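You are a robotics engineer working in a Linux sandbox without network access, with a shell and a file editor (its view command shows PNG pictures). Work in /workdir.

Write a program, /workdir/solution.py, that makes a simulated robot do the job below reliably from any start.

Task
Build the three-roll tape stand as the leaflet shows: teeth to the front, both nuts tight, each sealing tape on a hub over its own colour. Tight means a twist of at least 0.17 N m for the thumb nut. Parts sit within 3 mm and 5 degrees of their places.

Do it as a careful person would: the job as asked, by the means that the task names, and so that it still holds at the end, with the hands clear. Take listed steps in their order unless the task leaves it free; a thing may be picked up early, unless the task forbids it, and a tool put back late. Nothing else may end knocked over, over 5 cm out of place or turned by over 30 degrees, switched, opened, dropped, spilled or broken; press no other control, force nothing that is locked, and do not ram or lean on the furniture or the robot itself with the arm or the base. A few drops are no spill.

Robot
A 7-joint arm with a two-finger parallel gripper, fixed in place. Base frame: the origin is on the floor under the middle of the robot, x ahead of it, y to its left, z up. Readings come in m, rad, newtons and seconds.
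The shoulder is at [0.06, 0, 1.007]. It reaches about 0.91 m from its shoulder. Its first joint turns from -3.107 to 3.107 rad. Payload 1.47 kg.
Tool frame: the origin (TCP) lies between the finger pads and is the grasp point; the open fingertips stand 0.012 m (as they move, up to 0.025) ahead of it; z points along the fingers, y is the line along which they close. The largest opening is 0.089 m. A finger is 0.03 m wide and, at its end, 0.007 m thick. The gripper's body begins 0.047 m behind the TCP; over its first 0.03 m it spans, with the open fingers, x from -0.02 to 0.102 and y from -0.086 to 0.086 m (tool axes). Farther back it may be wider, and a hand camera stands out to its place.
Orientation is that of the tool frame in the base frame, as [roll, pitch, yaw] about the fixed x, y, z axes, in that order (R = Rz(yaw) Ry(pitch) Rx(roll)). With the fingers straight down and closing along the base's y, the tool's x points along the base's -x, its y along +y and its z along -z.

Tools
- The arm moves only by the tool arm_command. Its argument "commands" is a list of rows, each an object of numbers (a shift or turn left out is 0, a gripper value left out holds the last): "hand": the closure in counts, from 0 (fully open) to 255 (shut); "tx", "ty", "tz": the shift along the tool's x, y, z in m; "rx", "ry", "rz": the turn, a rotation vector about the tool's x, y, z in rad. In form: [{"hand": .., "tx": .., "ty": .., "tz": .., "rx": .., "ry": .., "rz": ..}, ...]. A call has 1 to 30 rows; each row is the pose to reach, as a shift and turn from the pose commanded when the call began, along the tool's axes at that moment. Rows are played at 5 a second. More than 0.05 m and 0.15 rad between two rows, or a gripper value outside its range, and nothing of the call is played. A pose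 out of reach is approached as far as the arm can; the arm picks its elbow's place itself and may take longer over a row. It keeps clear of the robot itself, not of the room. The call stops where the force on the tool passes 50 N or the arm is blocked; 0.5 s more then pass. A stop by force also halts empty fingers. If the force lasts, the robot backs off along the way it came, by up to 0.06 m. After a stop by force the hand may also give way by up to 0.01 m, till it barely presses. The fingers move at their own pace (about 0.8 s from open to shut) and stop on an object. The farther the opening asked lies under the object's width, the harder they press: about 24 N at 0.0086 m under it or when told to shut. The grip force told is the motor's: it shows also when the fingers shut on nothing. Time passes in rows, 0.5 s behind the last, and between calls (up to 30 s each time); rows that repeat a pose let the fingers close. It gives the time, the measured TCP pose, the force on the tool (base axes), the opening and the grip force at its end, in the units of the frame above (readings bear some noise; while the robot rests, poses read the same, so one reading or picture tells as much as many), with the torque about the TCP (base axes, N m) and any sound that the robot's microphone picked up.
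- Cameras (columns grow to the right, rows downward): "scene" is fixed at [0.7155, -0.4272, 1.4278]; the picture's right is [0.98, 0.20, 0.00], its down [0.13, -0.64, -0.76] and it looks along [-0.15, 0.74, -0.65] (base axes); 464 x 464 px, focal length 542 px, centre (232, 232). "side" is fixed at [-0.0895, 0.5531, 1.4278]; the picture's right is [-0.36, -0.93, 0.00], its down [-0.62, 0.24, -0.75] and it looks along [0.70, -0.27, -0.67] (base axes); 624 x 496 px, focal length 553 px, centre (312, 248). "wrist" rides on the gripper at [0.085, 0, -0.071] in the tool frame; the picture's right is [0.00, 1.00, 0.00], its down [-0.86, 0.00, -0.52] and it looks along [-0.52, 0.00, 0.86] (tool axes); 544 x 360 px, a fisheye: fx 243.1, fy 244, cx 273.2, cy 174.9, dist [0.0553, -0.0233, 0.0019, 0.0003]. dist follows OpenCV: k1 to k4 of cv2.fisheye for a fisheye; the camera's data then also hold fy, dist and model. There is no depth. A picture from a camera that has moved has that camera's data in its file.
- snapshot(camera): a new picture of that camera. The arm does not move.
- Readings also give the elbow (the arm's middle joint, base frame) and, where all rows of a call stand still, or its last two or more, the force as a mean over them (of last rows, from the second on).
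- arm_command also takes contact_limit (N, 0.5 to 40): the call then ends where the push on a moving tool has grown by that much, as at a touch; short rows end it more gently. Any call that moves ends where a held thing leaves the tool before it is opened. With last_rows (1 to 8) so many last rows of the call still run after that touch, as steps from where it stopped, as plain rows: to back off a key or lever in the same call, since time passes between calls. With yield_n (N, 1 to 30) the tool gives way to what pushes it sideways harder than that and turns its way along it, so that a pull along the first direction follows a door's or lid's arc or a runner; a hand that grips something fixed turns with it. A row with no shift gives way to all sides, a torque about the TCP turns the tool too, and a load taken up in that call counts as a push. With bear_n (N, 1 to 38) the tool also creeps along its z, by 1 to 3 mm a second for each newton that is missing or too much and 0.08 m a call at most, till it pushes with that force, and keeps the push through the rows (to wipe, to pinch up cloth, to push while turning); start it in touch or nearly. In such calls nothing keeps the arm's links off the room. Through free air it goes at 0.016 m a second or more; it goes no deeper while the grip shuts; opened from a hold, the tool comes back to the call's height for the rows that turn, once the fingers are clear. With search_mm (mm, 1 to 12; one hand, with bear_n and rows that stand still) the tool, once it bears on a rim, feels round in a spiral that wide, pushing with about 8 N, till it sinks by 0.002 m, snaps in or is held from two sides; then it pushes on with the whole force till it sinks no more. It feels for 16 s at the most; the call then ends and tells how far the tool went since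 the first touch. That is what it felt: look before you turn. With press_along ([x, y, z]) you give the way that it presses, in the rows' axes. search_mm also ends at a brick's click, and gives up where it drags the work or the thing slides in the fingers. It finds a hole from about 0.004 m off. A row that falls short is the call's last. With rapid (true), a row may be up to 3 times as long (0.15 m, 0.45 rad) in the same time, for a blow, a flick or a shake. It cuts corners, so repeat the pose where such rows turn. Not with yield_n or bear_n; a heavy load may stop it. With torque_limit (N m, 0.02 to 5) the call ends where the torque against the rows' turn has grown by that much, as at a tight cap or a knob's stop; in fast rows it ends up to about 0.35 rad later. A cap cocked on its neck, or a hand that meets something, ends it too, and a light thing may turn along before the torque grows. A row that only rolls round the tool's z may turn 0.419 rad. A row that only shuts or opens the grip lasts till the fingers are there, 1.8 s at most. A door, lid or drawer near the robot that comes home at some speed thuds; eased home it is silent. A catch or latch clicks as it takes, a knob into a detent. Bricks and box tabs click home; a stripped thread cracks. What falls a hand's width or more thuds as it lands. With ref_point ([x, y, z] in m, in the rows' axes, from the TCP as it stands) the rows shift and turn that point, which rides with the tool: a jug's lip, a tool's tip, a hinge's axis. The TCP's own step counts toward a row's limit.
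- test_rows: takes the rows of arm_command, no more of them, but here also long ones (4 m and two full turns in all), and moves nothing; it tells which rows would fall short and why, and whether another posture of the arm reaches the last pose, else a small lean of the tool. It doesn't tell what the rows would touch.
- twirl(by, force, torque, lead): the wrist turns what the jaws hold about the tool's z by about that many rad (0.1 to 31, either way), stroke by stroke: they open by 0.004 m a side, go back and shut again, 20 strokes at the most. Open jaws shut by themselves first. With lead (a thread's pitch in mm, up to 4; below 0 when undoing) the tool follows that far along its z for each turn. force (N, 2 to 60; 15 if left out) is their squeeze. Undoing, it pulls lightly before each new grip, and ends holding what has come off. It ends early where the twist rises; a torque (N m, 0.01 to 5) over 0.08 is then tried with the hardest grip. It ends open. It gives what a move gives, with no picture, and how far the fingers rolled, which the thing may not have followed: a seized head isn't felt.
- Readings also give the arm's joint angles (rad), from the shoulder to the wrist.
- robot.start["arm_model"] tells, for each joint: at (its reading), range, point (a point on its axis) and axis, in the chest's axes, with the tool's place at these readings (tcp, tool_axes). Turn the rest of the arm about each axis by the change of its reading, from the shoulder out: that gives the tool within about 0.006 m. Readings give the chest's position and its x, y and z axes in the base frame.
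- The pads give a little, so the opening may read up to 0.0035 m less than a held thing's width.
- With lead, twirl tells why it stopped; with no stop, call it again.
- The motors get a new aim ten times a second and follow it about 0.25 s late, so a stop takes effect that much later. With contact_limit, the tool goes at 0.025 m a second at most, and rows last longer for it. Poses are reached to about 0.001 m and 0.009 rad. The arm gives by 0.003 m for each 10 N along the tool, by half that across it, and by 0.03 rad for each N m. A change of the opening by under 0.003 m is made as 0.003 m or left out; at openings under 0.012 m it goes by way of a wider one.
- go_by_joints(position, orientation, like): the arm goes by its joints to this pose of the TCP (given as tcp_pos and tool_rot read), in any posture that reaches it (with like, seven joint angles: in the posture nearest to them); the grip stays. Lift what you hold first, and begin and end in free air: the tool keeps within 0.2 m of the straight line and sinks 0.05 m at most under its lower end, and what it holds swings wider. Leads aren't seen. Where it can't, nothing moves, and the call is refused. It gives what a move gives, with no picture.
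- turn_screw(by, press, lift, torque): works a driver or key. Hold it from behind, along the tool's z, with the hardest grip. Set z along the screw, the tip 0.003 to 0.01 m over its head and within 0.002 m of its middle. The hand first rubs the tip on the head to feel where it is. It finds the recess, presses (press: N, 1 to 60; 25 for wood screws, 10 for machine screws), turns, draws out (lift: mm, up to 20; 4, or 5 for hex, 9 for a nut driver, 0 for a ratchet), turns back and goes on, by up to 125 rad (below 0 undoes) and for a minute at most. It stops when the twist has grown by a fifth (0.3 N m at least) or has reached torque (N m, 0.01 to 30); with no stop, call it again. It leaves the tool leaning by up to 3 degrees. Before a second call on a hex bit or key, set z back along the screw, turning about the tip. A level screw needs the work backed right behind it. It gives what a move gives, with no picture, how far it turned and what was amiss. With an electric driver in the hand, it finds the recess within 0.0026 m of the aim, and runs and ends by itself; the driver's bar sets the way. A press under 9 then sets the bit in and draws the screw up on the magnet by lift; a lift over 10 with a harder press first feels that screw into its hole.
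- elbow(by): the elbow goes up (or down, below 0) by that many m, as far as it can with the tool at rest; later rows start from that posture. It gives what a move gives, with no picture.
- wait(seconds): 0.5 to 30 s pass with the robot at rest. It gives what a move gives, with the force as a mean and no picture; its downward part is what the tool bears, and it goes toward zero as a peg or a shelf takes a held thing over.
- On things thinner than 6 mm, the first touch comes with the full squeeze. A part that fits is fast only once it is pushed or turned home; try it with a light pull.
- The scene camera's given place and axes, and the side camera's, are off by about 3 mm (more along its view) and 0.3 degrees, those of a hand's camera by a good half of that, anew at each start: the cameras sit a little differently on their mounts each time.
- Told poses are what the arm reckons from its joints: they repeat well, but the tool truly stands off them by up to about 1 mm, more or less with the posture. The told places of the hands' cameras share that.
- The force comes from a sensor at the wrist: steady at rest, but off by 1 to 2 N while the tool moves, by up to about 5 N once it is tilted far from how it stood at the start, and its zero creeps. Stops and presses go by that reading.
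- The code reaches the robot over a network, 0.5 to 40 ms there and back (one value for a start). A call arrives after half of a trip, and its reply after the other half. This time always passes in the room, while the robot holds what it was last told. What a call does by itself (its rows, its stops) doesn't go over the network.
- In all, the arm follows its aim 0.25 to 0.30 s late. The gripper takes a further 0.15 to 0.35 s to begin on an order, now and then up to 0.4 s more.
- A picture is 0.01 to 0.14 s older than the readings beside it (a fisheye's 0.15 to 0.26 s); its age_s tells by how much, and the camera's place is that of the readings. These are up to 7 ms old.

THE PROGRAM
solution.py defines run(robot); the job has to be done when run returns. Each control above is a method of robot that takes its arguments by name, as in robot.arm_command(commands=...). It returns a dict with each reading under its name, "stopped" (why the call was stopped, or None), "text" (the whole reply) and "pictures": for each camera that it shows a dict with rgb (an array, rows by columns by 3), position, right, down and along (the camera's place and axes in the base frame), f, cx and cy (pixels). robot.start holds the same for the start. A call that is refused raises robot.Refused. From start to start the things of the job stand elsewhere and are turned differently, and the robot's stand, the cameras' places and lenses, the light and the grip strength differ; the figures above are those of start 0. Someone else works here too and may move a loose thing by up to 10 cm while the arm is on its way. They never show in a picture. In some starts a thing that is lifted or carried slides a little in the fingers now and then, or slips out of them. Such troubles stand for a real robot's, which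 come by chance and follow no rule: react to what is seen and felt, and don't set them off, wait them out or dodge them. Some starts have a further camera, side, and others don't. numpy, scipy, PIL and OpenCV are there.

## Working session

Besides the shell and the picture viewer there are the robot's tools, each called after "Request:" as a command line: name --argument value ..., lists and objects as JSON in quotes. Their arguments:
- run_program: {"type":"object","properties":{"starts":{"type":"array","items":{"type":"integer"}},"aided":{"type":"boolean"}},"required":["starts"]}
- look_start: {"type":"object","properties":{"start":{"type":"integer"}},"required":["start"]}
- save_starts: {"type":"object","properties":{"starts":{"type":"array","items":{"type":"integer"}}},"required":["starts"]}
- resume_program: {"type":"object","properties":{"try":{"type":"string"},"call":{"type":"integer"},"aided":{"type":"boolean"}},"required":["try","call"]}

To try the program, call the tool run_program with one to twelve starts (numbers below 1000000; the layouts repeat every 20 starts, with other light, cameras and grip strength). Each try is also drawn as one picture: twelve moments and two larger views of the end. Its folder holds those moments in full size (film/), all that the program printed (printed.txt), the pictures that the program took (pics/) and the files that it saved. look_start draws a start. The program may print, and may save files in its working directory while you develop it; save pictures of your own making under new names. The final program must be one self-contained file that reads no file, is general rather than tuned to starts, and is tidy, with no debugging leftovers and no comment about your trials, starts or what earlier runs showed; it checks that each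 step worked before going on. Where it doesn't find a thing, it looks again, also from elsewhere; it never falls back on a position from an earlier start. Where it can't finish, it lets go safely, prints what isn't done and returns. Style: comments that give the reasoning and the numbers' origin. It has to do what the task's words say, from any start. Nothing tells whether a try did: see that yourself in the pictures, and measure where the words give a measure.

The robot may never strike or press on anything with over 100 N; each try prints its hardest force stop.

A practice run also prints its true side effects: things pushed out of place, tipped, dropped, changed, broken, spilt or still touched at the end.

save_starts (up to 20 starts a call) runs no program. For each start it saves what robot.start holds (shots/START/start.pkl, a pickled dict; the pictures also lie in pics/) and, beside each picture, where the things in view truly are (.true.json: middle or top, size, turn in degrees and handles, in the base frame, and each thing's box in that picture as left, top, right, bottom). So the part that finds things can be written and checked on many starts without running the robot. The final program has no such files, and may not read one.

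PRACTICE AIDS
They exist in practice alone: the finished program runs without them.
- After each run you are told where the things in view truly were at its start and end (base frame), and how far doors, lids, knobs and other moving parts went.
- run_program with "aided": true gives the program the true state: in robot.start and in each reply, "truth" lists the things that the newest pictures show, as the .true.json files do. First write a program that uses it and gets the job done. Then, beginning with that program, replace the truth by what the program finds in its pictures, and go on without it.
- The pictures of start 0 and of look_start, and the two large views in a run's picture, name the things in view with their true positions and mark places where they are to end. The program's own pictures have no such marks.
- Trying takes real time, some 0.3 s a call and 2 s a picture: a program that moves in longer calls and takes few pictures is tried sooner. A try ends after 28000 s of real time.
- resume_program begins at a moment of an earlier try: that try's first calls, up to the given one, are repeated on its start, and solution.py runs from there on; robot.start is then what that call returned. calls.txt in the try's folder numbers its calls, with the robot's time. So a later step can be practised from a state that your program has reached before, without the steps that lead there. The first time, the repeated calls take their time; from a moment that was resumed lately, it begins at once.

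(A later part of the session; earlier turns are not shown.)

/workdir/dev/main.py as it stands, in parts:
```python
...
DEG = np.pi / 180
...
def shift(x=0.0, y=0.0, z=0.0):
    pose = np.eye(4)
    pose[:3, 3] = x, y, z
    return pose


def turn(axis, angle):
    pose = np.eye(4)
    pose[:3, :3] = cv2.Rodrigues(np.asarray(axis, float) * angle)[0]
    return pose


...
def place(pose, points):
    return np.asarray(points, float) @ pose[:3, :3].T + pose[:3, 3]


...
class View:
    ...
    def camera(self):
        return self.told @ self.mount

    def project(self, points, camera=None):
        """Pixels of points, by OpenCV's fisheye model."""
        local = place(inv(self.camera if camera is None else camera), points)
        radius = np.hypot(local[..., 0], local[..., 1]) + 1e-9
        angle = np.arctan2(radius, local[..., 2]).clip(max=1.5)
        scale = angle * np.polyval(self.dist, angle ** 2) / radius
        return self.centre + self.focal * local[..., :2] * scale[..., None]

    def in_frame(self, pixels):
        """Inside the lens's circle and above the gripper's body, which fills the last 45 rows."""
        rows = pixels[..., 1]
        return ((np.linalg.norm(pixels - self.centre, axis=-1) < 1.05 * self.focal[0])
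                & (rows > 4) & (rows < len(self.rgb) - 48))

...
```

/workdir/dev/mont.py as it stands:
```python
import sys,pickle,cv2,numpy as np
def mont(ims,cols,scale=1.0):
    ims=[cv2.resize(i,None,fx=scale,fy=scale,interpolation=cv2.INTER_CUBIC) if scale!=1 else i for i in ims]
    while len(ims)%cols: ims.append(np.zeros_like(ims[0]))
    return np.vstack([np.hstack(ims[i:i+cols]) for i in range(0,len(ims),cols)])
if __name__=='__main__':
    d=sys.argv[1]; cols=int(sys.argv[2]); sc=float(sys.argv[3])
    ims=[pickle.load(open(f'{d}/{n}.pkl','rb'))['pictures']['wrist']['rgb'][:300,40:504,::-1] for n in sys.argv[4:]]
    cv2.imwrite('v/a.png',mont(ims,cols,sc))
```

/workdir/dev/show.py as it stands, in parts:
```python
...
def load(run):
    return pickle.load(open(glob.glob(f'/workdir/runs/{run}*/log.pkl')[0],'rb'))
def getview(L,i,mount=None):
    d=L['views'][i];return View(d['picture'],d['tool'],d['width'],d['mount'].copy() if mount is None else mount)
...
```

View /workdir/v/a.png

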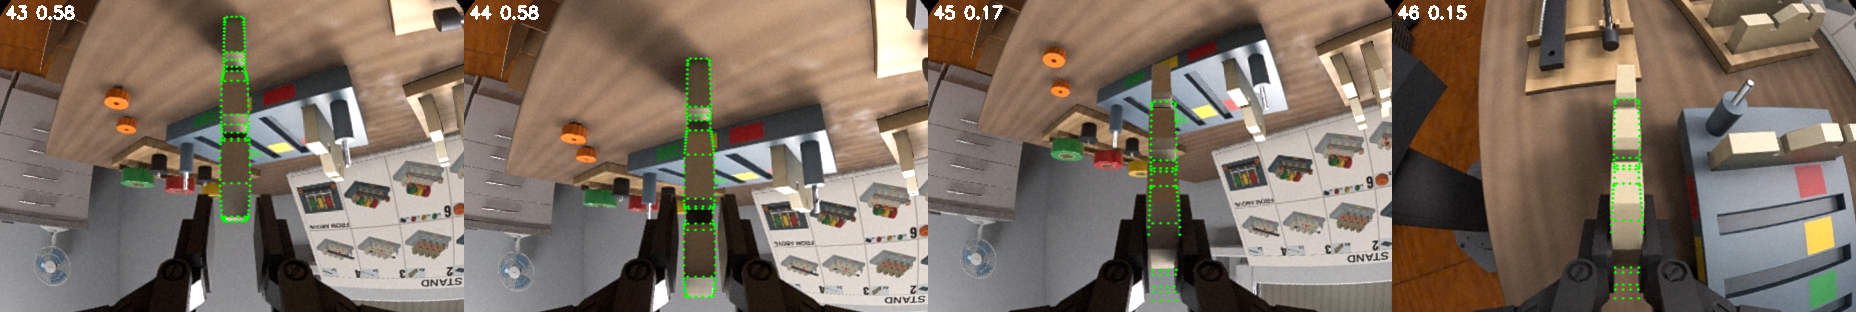

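```bash
cd /workdir/dev && cat > t29.py <<'EOF'
from show import *
best=[]
for r in ('032_start72','032_start76','032_start77','032_start79','032_start81','032_start82'):
    L=load(r);st=L['states'][0];P=[p for n,p,l in st['parts'] if n=='leaflet']
    if not P: continue
    F=P[0]@shift(z=5.5)@turn(X,60*DEG);k=3
    u,v=np.meshgrid(np.arange(420*k)/k-210,297-np.arange(297*k)/k);W=place(F,np.dstack([u,v,0*u]).reshape(-1,3))
    acc=np.zeros((len(W),3));wt=np.full(len(W),1e-30)
    for i in range(len(L['views'])):
        V=getview(L,i,st['mount']);c=V.camera[:3,3]
        if np.linalg.norm(c-place(F,(0,150,0)))>420: continue
        px=V.project(W);ok=V.in_frame(px);d=W-c;dist=np.linalg.norm(d,axis=1);w=ok*(abs(d@F[:3,2])/dist/dist**2*1e5)**6
        if w.max()==0: continue
        im=cv2.remap(V.rgb,*px.reshape(297*k,420*k,2).astype(np.float32).transpose(2,0,1),cv2.INTER_CUBIC).reshape(-1,3)
        m=w>wt;acc[m]=im[m];wt[m]=w[m]
    best.append((np.median(wt),acc.reshape(297*k,420*k,3)[:,:,::-1]))
cv2.imwrite('/workdir/v/a.png',max(best,key=lambda t:t[0])[1].clip(0,255).astype(np.uint8))
EOF
python3 t29.py; ls /workdir/v | head -30
```

```text
a.png
b.png
c.png
scenes_a.png
scenes_b.png
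```

View /workdir/v/a.png

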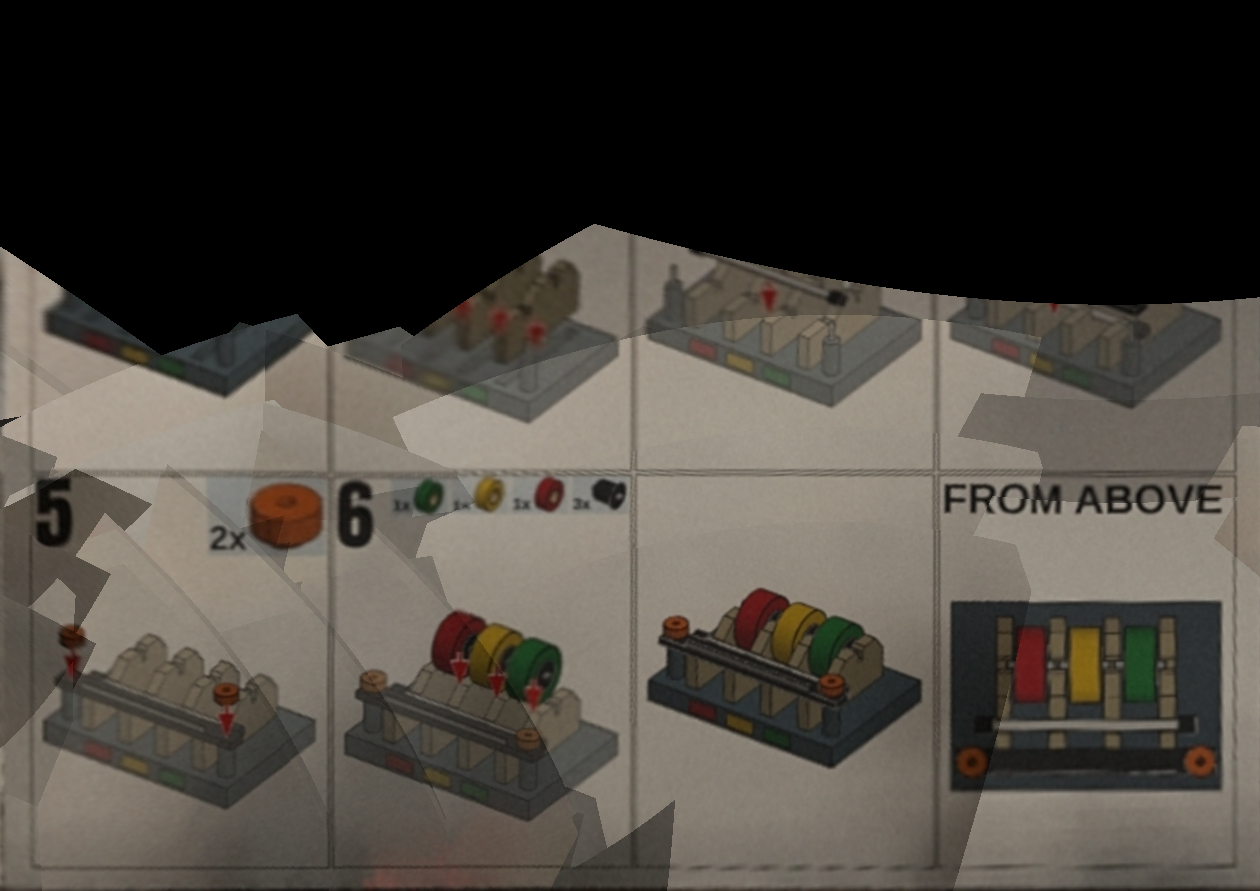

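```bash
cd /workdir; ls; cat solution.py; wc -l src/*.py; grep -n "len(twists)" -B30 -A30 src/g_job.py
```

```text
dev
old
pics
runs
shots
solution.py
src
start0
v
import sys
sys.path.insert(0,'/workdir/dev')
import rec,main,drops
def run(robot): rec.main(main,robot,cap=2400)
   97 src/a_head.py
  339 src/b_shapes.py
  313 src/c_vision.py
  206 src/d_arm.py
  312 src/e_job.py
   69 src/f_grasps.py
  566 src/g_job.py
 1902 total
389-            # The fingertips stay just over the bar's blade, where they cover 5.5 mm of the seated nut.
390-            return spot(base.pose @ seat) @ turn(Z, yaw) @ pinch(0, shift(z=7), 0, 24, (15, 5.5)).pose
391-
392-        outward = arm.azimuth(nut.pose)
393-        yaw = outward + min(np.arange(-180, 180, 30) * DEG,
394-                            key=lambda angle: arm.posture(tool(outward + angle))[1] + abs(angle) / 3)
395-        self.go(shift(z=35) @ tool(yaw), [tool(yaw)], 36)
396-        view = self.look()
397-        self.track(base, [view])
398-        self.track(nut, [view])
399-        nut.lost = True
400-        if arm.feel(tool(yaw)) > 3:
401-            raise Trouble("the fingers met something at the thumb nut")
402-        for part in self.of(PLATE) + self.of(BAR):
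403-            part.fast = True
404-        # Six turns seat the nut. The hand creeps up by as much as 1 mm a stroke, so it is set anew after each turn.
405-        for _ in range(12):
406-            arm.read(arm.robot.twirl(by=6.3, torque=0.2, lead=0.8))
407-            seated = "twist" in (arm.stopped or "")
408-            if arm.width < 30:
409-                arm.jaws(36)
410-            arm.anchor()
411-            arm.move(tool(heading(arm.pose)), 3)
412-            if seated:
413-                break
414-        twists = [0.0]
415-        if seated:
416-            zero = arm.torque[2]
417-            arm.jaws(0)
418-            # The twist grows by about 0.03 N m a step and reads to 0.02; the fingers slip near 0.35.
419:            while len(twists) < 9 and min(twists[-2:]) < 0.24:
420-                arm.play([arm.aim @ turn(Z, 0.025 * k) for k in (1, 2, 3)])
421-                twists.append(arm.torque[2] - zero)
422-        arm.jaws(34)
423-        arm.move(shift(z=45) @ arm.aim)
424-        nut.tight = max(twists) > 0.21
425-        self.confirm(nut, base, seat)
426-
427-    def fit_roll(self, tape, seat):
428-        """One move toward the tape's seat: onto the rails, then a hub into it, then both into the stand."""
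429-        if tape.shape is ROLL:
430-            return self.bring([tape], self.base, [seat] if tape.pose[2, 2] > 0.9 else [])
431-        if abs(tape.pose[2, 2]) < 0.995 or abs(tape.pose[2, 3] - self.desk - 37) > 3:
432-            return self.bring([tape], self.holder, [])
433-        hubs = sorted(self.of(HUB), key=lambda hub: apart(hub.pose, tape.pose))
434-        lost = next((hub for hub in hubs if hub.lost), None)
435-        if lost:
436-            self.find_tape(tape)
437-            return tape.shape is TAPE and self.find(lost)
438-        tape.pose = spot(tape.pose)
439-        self.bring(hubs, tape, yaws(20))
440-        for hub in hubs:
441-            if not hub.lost and sits(HUB, hub.pose, tape.pose):
442-                self.parts.remove(hub)
443-                tape.shape = ROLL
444-
445-    def find_tape(self, tape):
446-        """Finds a tape and, if a hub is missing, sees whether that is in it."""
447-        last = tape.pose
448-        if tape.shape is ROLL:
449-            self.parts.append(Part(HUB, last, lost=True))
```

```bash
cd /workdir; cat src/a_head.py src/b_shapes.py
```

```text
"""Builds the three-roll tape stand: plates, guide rod, tear bar, nuts, rolls on hubs.

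The program keeps a model of where every part is and always does the leaflet's first missing
step. A part that was moved, slipped or did not go home is searched for and taken up again
from wherever it lies. Parts are found with the wrist camera by matching edge models, since
sunlight can bleach their colours.

Lengths are in mm throughout; only class Arm speaks metres. A pose is a 4 x 4 matrix, in the
robot's base frame unless it is said to be in a part's.
"""
import functools
import itertools
from collections import namedtuple

import cv2
import numpy as np
from scipy.spatial import ConvexHull
from scipy.spatial.transform import Rotation

X, Y, Z = np.eye(3)
DEG = np.pi / 180
SAME = np.eye(4)


class Trouble(Exception):
    """A step did not work out."""


# ---------------------------------------------------------------- poses

def shift(x=0.0, y=0.0, z=0.0):
    pose = np.eye(4)
    pose[:3, 3] = x, y, z
    return pose


def turn(axis, angle):
    pose = np.eye(4)
    pose[:3, :3] = cv2.Rodrigues(np.asarray(axis, float) * angle)[0]
    return pose


def yaws(step, span=360):
    return [turn(Z, angle * DEG) for angle in np.arange(0, span, step)]


def frame(origin, axes):
    pose = shift(*origin)
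    pose[:3, :3] = Rotation.from_matrix(np.transpose(axes)).as_matrix()
    return pose


def nudge(step):
    """The pose for a shift and a rotation vector, six numbers in all."""
    return shift(*step[:3]) @ turn(step[3:], 1.0)


def gap(a, b):
    """Shift and rotation vector from pose a to pose b, along a's axes."""
    rel = inv(a) @ b
    return np.r_[rel[:3, 3], Rotation.from_matrix(rel[:3, :3]).as_rotvec()]


def inv(pose):
    return np.linalg.inv(pose)


def place(pose, points):
    return np.asarray(points, float) @ pose[:3, :3].T + pose[:3, 3]


def spot(pose):
    """The pose's place, with the base frame's axes."""
    return shift(*pose[:3, 3])


def heading(pose):
    return np.arctan2(pose[1, 0], pose[0, 0])


def apart(a, b):
    """Level distance between two poses."""
    return np.linalg.norm(a[:2, 3] - b[:2, 3])


def backed(tool, distance):
    """The tool so far back up the steepest way that slides the pads along what is between them."""
    return shift(*distance * unit(Z - tool[2, 1] * tool[:3, 1])) @ tool


def unit(v):
    return v / (np.linalg.norm(v, axis=-1, keepdims=True) + 1e-12)


DOWN = turn(X, np.pi)  # fingers straight down, the camera's side toward +x
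ABOUT = turn(Z, np.pi)
TIPPED, ROLLED = turn(Y, np.pi / 2), turn(X, np.pi / 2)


# ---------------------------------------------------------------- models of the parts

class Shape:
    """A part as sampled edges, to match in pictures, and convex solids, which hide and collide."""

    def __init__(self, name, step=4.0, round_=False, flips=(), lookalikes=(), lies=(SAME,)):
        self.name, self.step = name, step
        self.round = round_            # alike all round its z axis
        self.flips = [SAME, *flips]    # further turns that leave it as it is
        self.lookalikes = [SAME, *lookalikes]  # turns that change only its details
        self.lies = lies               # the ways it comes to lie on a level top
        self.points, self.tangents, self.corners = np.zeros((3, 0, 3))
        self.barrels, self.solids = [], []

    def line(self, a, b):
        a, b = np.array(a, float), np.array(b, float)
        n = max(1, round(np.linalg.norm(b - a) / self.step))
        self.points = np.vstack([self.points, a + np.outer((np.arange(n) + 0.5) / n, b - a)])
        self.tangents = np.vstack([self.tangents, np.tile(unit(b - a), (n, 1))])

    def path(self, corners):
        for a, b in zip(corners, corners[1:]):
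            self.line(a, b)

    def rectangle(self, x, y, z, wide, deep):
        self.path([(x + i * wide / 2, y + j * deep / 2, z)
                   for i, j in ((1, 1), (1, -1), (-1, -1), (-1, 1), (1, 1))])

    @staticmethod
    def spokes(axis, n):
        u = unit(np.cross(axis, np.eye(3)[abs(axis).argmin()]))
        angles = np.arange(n) * 2 * np.pi / n
        return np.outer(np.cos(angles), u) + np.outer(np.sin(angles), np.cross(axis, u))

    def ring(self, centre, radius):
        spokes = self.spokes(Z, max(10, round(2 * np.pi * radius / self.step)))
        self.points = np.vstack([self.points, centre + radius * spokes])
        self.tangents = np.vstack([self.tangents, np.cross(Z, spokes)])

    def solid(self, corners):
        self.corners = np.vstack([self.corners, corners])
        self.solids.append(np.unique(ConvexHull(corners).equations.round(6), axis=0))

    def block(self, xs, ys, zs):
        self.solid(list(itertools.product(xs, ys, zs)))

    def board(self, x, y, top, wide, deep):
        """A block that stands on the desk, with its upper edges."""
        self.rectangle(x, y, top, wide, deep)
        self.block((x - wide / 2, x + wide / 2), (y - deep / 2, y + deep / 2), (0, top))

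    def barrel(self, a, b, radius, outlined=True):
        a, b = np.array(a, float), np.array(b, float)
        rim = radius * self.spokes(unit(b - a), 16)
        self.solid(np.vstack([a + rim, b + rim]))
        if outlined:
            self.barrels.append((a, b, radius, max(1, round(np.linalg.norm(b - a) / self.step))))

    def add(self, other, pose=SAME):
        self.points = np.vstack([self.points, place(pose, other.points)])
        self.tangents = np.vstack([self.tangents, other.tangents @ pose[:3, :3].T])
        self.corners = np.vstack([self.corners, place(pose, other.corners)])
        self.solids += [planes @ inv(pose) for planes in other.solids]
        self.barrels += [(place(pose, a), place(pose, b), *rest) for a, b, *rest in other.barrels]
        return self

    def radius(self):
        return np.linalg.norm(self.corners, axis=1).max()

    def symmetries(self):
        return [spin @ flip for flip in self.flips for spin in (yaws(15) if self.round else [SAME])]

    def span(self, pose):
        """The heights of its lowest and highest points."""
        heights = place(pose, self.corners)[:, 2]
        return heights.min(), heights.max()

    def offset(self, a, b):
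        """The shift from pose a to pose b, and the angle between them as far as it makes a difference."""
        turns = [(inv(a) @ b @ flip)[:3, :3] for flip in self.flips]
        cosine = max(turned[2, 2] if self.round else (turned.trace() - 1) / 2 for turned in turns)
        return b[:3, 3] - a[:3, 3], np.arccos(np.clip(cosine, -1, 1))

    def hides(self, eye, points):
        """Which points a solid hides from the eye. Solids shrink by 0.3 mm to spare their own edges."""
        hidden = np.zeros(len(points), bool)
        for planes in self.solids:
            room = -(planes[:, :3] @ eye + planes[:, 3] + 0.3)
            rate = (points - eye) @ planes[:, :3].T
            cross = room / np.where(rate == 0, 1e-9, rate)
            enter = np.where(rate < 0, cross, 0).max(1).clip(0)
            hidden |= enter < np.where(rate >= 0, cross, 1).min(1).clip(max=1)
        return hidden

    def clearance(self, points):
        """About how far the nearest of the points stays outside the solids."""
        return min((points @ planes[:, :3].T + planes[:, 3]).max(1).min() for planes in self.solids)

    def outline(self, eye):
        """Points and tangents of the edges and barrel contours that the eye sees."""
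        points, tangents = [self.points], [self.tangents]
        for a, b, radius, n in self.barrels:
            along = unit(b - a)
            out = eye - a - along * ((eye - a) @ along)
            lean = radius / max(np.linalg.norm(out), radius)
            for side in (-1, 1) if lean < 1 else ():
                rim = lean * unit(out) + side * np.sqrt(1 - lean ** 2) * np.cross(along, unit(out))
                points.append(a + radius * rim + np.outer((np.arange(n) + 0.5) / n, b - a))
                tangents.append(np.tile(along, (n, 1)))
        points, tangents = np.vstack(points), np.vstack(tangents)
        seen = ~self.hides(eye, points)
        return points[seen], tangents[seen]


def separation(shape, pose, other, other_pose):
    """About how far two things are apart; below zero where they overlap."""
    rel = inv(pose) @ other_pose
    coarse = np.linalg.norm(rel[:3, 3]) - shape.radius - other.radius
    if coarse > 40:
        return coarse
    return min(shape.clearance(place(rel, np.vstack([other.points, other.corners]))),
               other.clearance(place(inv(rel), np.vstack([shape.points, shape.corners]))))


# Sizes were measured on the kit. The base's axes: x to the right, y to the back, z up from the desk.
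DESK = 730.0  # a first guess for the search; the look at the base measures it
BASE_TOP, SLOT_FLOOR, POST_TOP, STUD_TOP = 24.0, 14.0, 58.0, 79.0
SLOTS = (-63.0, -21.0, 21.0, 63.0)
BAYS = (-42.0, 0.0, 42.0)
STUD_X, STUD_Y = 88.0, -50.0
ROD_Y, ROD_Z = -22.0, SLOT_FLOOR + 38.0      # the rod's axis in the plates' front notches
AXLE_Y, AXLE_Z = 24.0, SLOT_FLOOR + 45.5     # a hub's axis in their rear notches


def base_shape():
    s = Shape("base", 5.0, lookalikes=[ABOUT])
    s.board(0, 0, BASE_TOP, 208, 144)
    for x in SLOTS:
        s.rectangle(x, 0, BASE_TOP, 13, 121.3)
    s.step = 3.0
    for x in BAYS:
        s.rectangle(x, AXLE_Y, BASE_TOP, 24, 30)  # the colour patches
    for x in (-STUD_X, STUD_X):
        s.barrel((x, STUD_Y, BASE_TOP), (x, STUD_Y, POST_TOP), 8)
        s.ring((x, STUD_Y, POST_TOP), 8)
        s.barrel((x, STUD_Y, POST_TOP), (x, STUD_Y, STUD_TOP), 3, outlined=False)
    return s


def plate_shape():
    """Origin in the middle of the lower edge, axes as the base's once the plate stands in it."""
    s = Shape("cheek plate", 3.0, lookalikes=[ABOUT], lies=[SAME, TIPPED, inv(TIPPED)])
    front = [(-60, 44), (-29, 44), (-26.4, 40), (-26.4, 34)]
    middle = [(-17.6, 34), (-17.6, 41), (0, 56), (18, 56), (20.5, 52), (20.5, 42.5)]
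    rear = [(27.5, 42.5), (27.5, 52), (30, 56), (48, 56), (60, 40)]
    profile = [(-60, 0)] + front + middle + rear + [(60, 0)]
    for x in (-6, 6):
        s.path([(x, y, z) for y, z in profile + profile[:1]])
    for y, z in profile:
        s.line((-6, y, z), (6, y, z))
    for piece in (front, middle, rear, [(-60, 34), (60, 34)], [(20, 42.5), (28, 42.5)]):
        s.solid([(x, y, h) for x in (-6, 6) for y, z in piece for h in (0, z)])
    return s


def rod_shape():
    """Origin in the middle, z along it. The 8 mm shaft mirrors the room and looks a little thinner."""
    s = Shape("guide rod", 2.0, round_=True, flips=[DOWN], lies=[TIPPED])
    for side in (-1, 1):
        s.barrel(side * 71 * Z, side * 85 * Z, 7)
        s.ring(side * 71 * Z, 7)
        s.ring(side * 85 * Z, 7)
    s.step = 6.0
    for z in range(-71, 70, 24):  # in pieces, so that collision tests meet corners all along it
        s.barrel(z * Z, min(z + 24, 71) * Z, 3.8)
    return s


def bar_shape():
    """Origin in the middle of the underside, x along it, the toothed blade along the -y edge."""
    s = Shape("tear bar", 4.0, lookalikes=[ABOUT],
              lies=[SAME, ROLLED, inv(ROLLED), turn(X, -163 * DEG)])
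    s.line((-100, 10, 8), (100, 10, 8))
    s.barrel((-72, -9.1, 14.3), (72, -9.1, 14.3), 1.2)  # the teeth shine as a ridge
    s.rectangle(0, 0, 0, 200, 20)
    s.step = 2.0
    for side in (-1, 1):
        s.path([(side * 73, -10, 8), (side * 100, -10, 8), (side * 100, 10, 8)])
        for z in (0.4, 7.9):
            s.ring((side * STUD_X, 0, z), 3.2)
    s.block((-100, 100), (-10, 10), (0.2, 8))
    s.block((-72, 72), (-10, -8.5), (0.2, 13.5))
    return s


def nut_shape():
    """Origin in the middle. The knurled wheel stands on a narrow boss."""
    s = Shape("thumb nut", 2.0, round_=True, lookalikes=[shift(z=4) @ DOWN], lies=[SAME, TIPPED, DOWN])
    s.barrel(-3 * Z, 7 * Z, 11.5)
    s.barrel(-7 * Z, -3 * Z, 6, outlined=False)
    for z, radius in ((7, 11.5), (7, 3), (-3, 11.5), (-7, 3)):
        s.ring(z * Z, radius)
    return s


def hub_shape():
    """Origin in the middle of the barrel, z toward the flange. Loose, it lies on two of its rims."""
    s = Shape("roll hub", 2.0, round_=True, lies=[turn(Y, tilt * DEG) for tilt in (0, 82, 42, 153, 180)])
    s.ring(13.5 * Z, 15.5)
    s.barrel(12 * Z, 13.5 * Z, 15.5, outlined=False)
    s.barrel(-12 * Z, 12 * Z, 12)
    s.ring(-12 * Z, 12)
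    s.barrel(-20 * Z, 20 * Z, 3, outlined=False)
    return s


def tape_shape(name="sealing tape", cored=True):
    """Origin in the middle."""
    s = Shape(name, 3.0, round_=True, flips=cored * [DOWN], lies=[SAME, TIPPED])
    s.barrel(-12 * Z, 12 * Z, 29)
    for side in (-1, 1):
        s.ring(side * 12 * Z, 29)
        if cored or side < 0:
            s.ring(side * 12 * Z, 12.8)
    return s


def roll_shape(proud=0):
    return tape_shape("tape on its hub", cored=False).add(HUB, shift(z=proud))


def rack_shape():
    s = Shape("plate rack")
    s.board(0, 0, 14, 144, 140)
    for x in (-54, -18, 18, 54):
        s.rectangle(x, 0, 14, 14, 122)
    return s


def cradle_shape():
    s = Shape("rest of rod and bar")
    s.board(0, 0, 4, 220, 100)
    for x in (-54, 54):
        s.board(x, 0, 16, 7, 100)
        s.block((x - 3.5, x + 3.5), (18, 38), (16, 21))
    return s


def holder_shape():
    s = Shape("roll holder")
    s.board(0, 0, 14, 140, 256)
    for x in (8.5, 48.5):
        s.board(x, 0, 25, 6, 246)
    for y in (-90, 0, 90):
        s.ring((-46, y, 14), 3.7)
    return s


def leaflet_shape():
    """An A3 board that leans back; origin under the middle of its lower edge, y to the back."""
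    s = Shape("leaflet", 8.0)
    face = Shape("face", 8.0)
    face.rectangle(0, 148.5, 0, 420, 297)
    face.rectangle(152, 62, 0, 92, 61)  # the dark picture "from above"
    for a, b in (((-200, 137), (200, 137)), *(((x, 8), (x, 265)) for x in (-100, 0, 100))):
        face.line((*a, 0), (*b, 0))
    s.add(face, shift(z=5.5) @ turn(X, 60 * DEG))
    s.solid([(x, y, z) for x in (-210, 210) for y, z in ((0, 0), (0, 5.5), (148.5, 262.5), (160, 0))])
    return s


BASE, PLATE, ROD, BAR = base_shape(), plate_shape(), rod_shape(), bar_shape()
NUT, HUB, TAPE = nut_shape(), hub_shape(), tape_shape()
ROLL = roll_shape()
RACK, CRADLE, HOLDER, LEAFLET = rack_shape(), cradle_shape(), holder_shape(), leaflet_shape()
STANDING = (BASE, RACK, CRADLE, HOLDER, LEAFLET)  # these are never tipped over
RAIL_PLACES = [shift(28.5, y, 37) for y in (-90, 0, 90)]

# The kit's holders, and where each has room for which part.
STATIONS = (
    (RACK, [(PLATE, shift(x, 0, 6)) for x in (-54, -18, 18, 54)]),
    (CRADLE, [(ROD, shift(0, 28, 20) @ TIPPED), (BAR, shift(0, -22, 16))]),
    (HOLDER, [(TAPE, pose) for pose in RAIL_PLACES] + [(HUB, shift(-46, y, 26)) for y in (-90, 0, 90)]),
)


# ---------------------------------------------------------------- models of the hand

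def tip_reach(width):
    """How far the fingertips stand ahead of the TCP: they swing on links 55 mm long (12 to 25 mm)."""
    return np.sqrt(55 ** 2 - (width / 2 - 9) ** 2) - 29.4


def pads_shape(width):
    """The edges of the two finger pads that face the wrist camera, in the tool frame."""
    s = Shape("pads", 1.5)
    tip, half = tip_reach(width) - 2.2, 14.6
    for side in (-1, 1):
        inner = side * (width / 2 + 0.1)
        s.line((-half, inner, tip - 32), (-half, inner, tip - 3))
        s.line((-half + 3, inner, tip), (half - 3, inner, tip))
    return s


@functools.lru_cache(maxsize=None)
def fingers_shape(width, opening, margin=0.0):
    """What pads, brackets and links sweep between two openings, and a margin round the pads."""
    s = Shape("fingers")
    tip, inner, outer = tip_reach(width), width / 2, opening / 2
    for side in (-1, 1):
        s.block((-15 - margin, 15 + margin), (side * (inner - margin / 2), side * (outer + 7 + margin)),
                (tip - 42, tip + margin / 3))
        s.block((-12, 12), (side * inner, side * (outer + 15)), (tip - 50, tip - 13))
        links = ((inner, tip - 38), (outer + 19, tip - 38), (outer + 45, tip - 62), (0, -70), (70, -70))
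        s.solid([(x, side * y, z) for x in (-18, 18) for y, z in links])
    return s


def body_shape():
    """The gripper's body with its camera, the box on its other side, and the wrist behind them."""
    s = Shape("body", 6.0)
    s.block((-20, 102), (-45, 45), (-77, -47))
    s.rectangle(41, 0, -47, 122, 90)
    s.block((-55, -20), (-18, 18), (-116, -80))
    s.rectangle(-37.5, 0, -80, 35, 36)
    s.barrel(-77 * Z, -250 * Z, 42, outlined=False)
    return s


BODY = body_shape()


@functools.lru_cache(maxsize=None)
def hand_shape(width, opening):
    return Shape("hand").add(fingers_shape(width, opening)).add(BODY)
```

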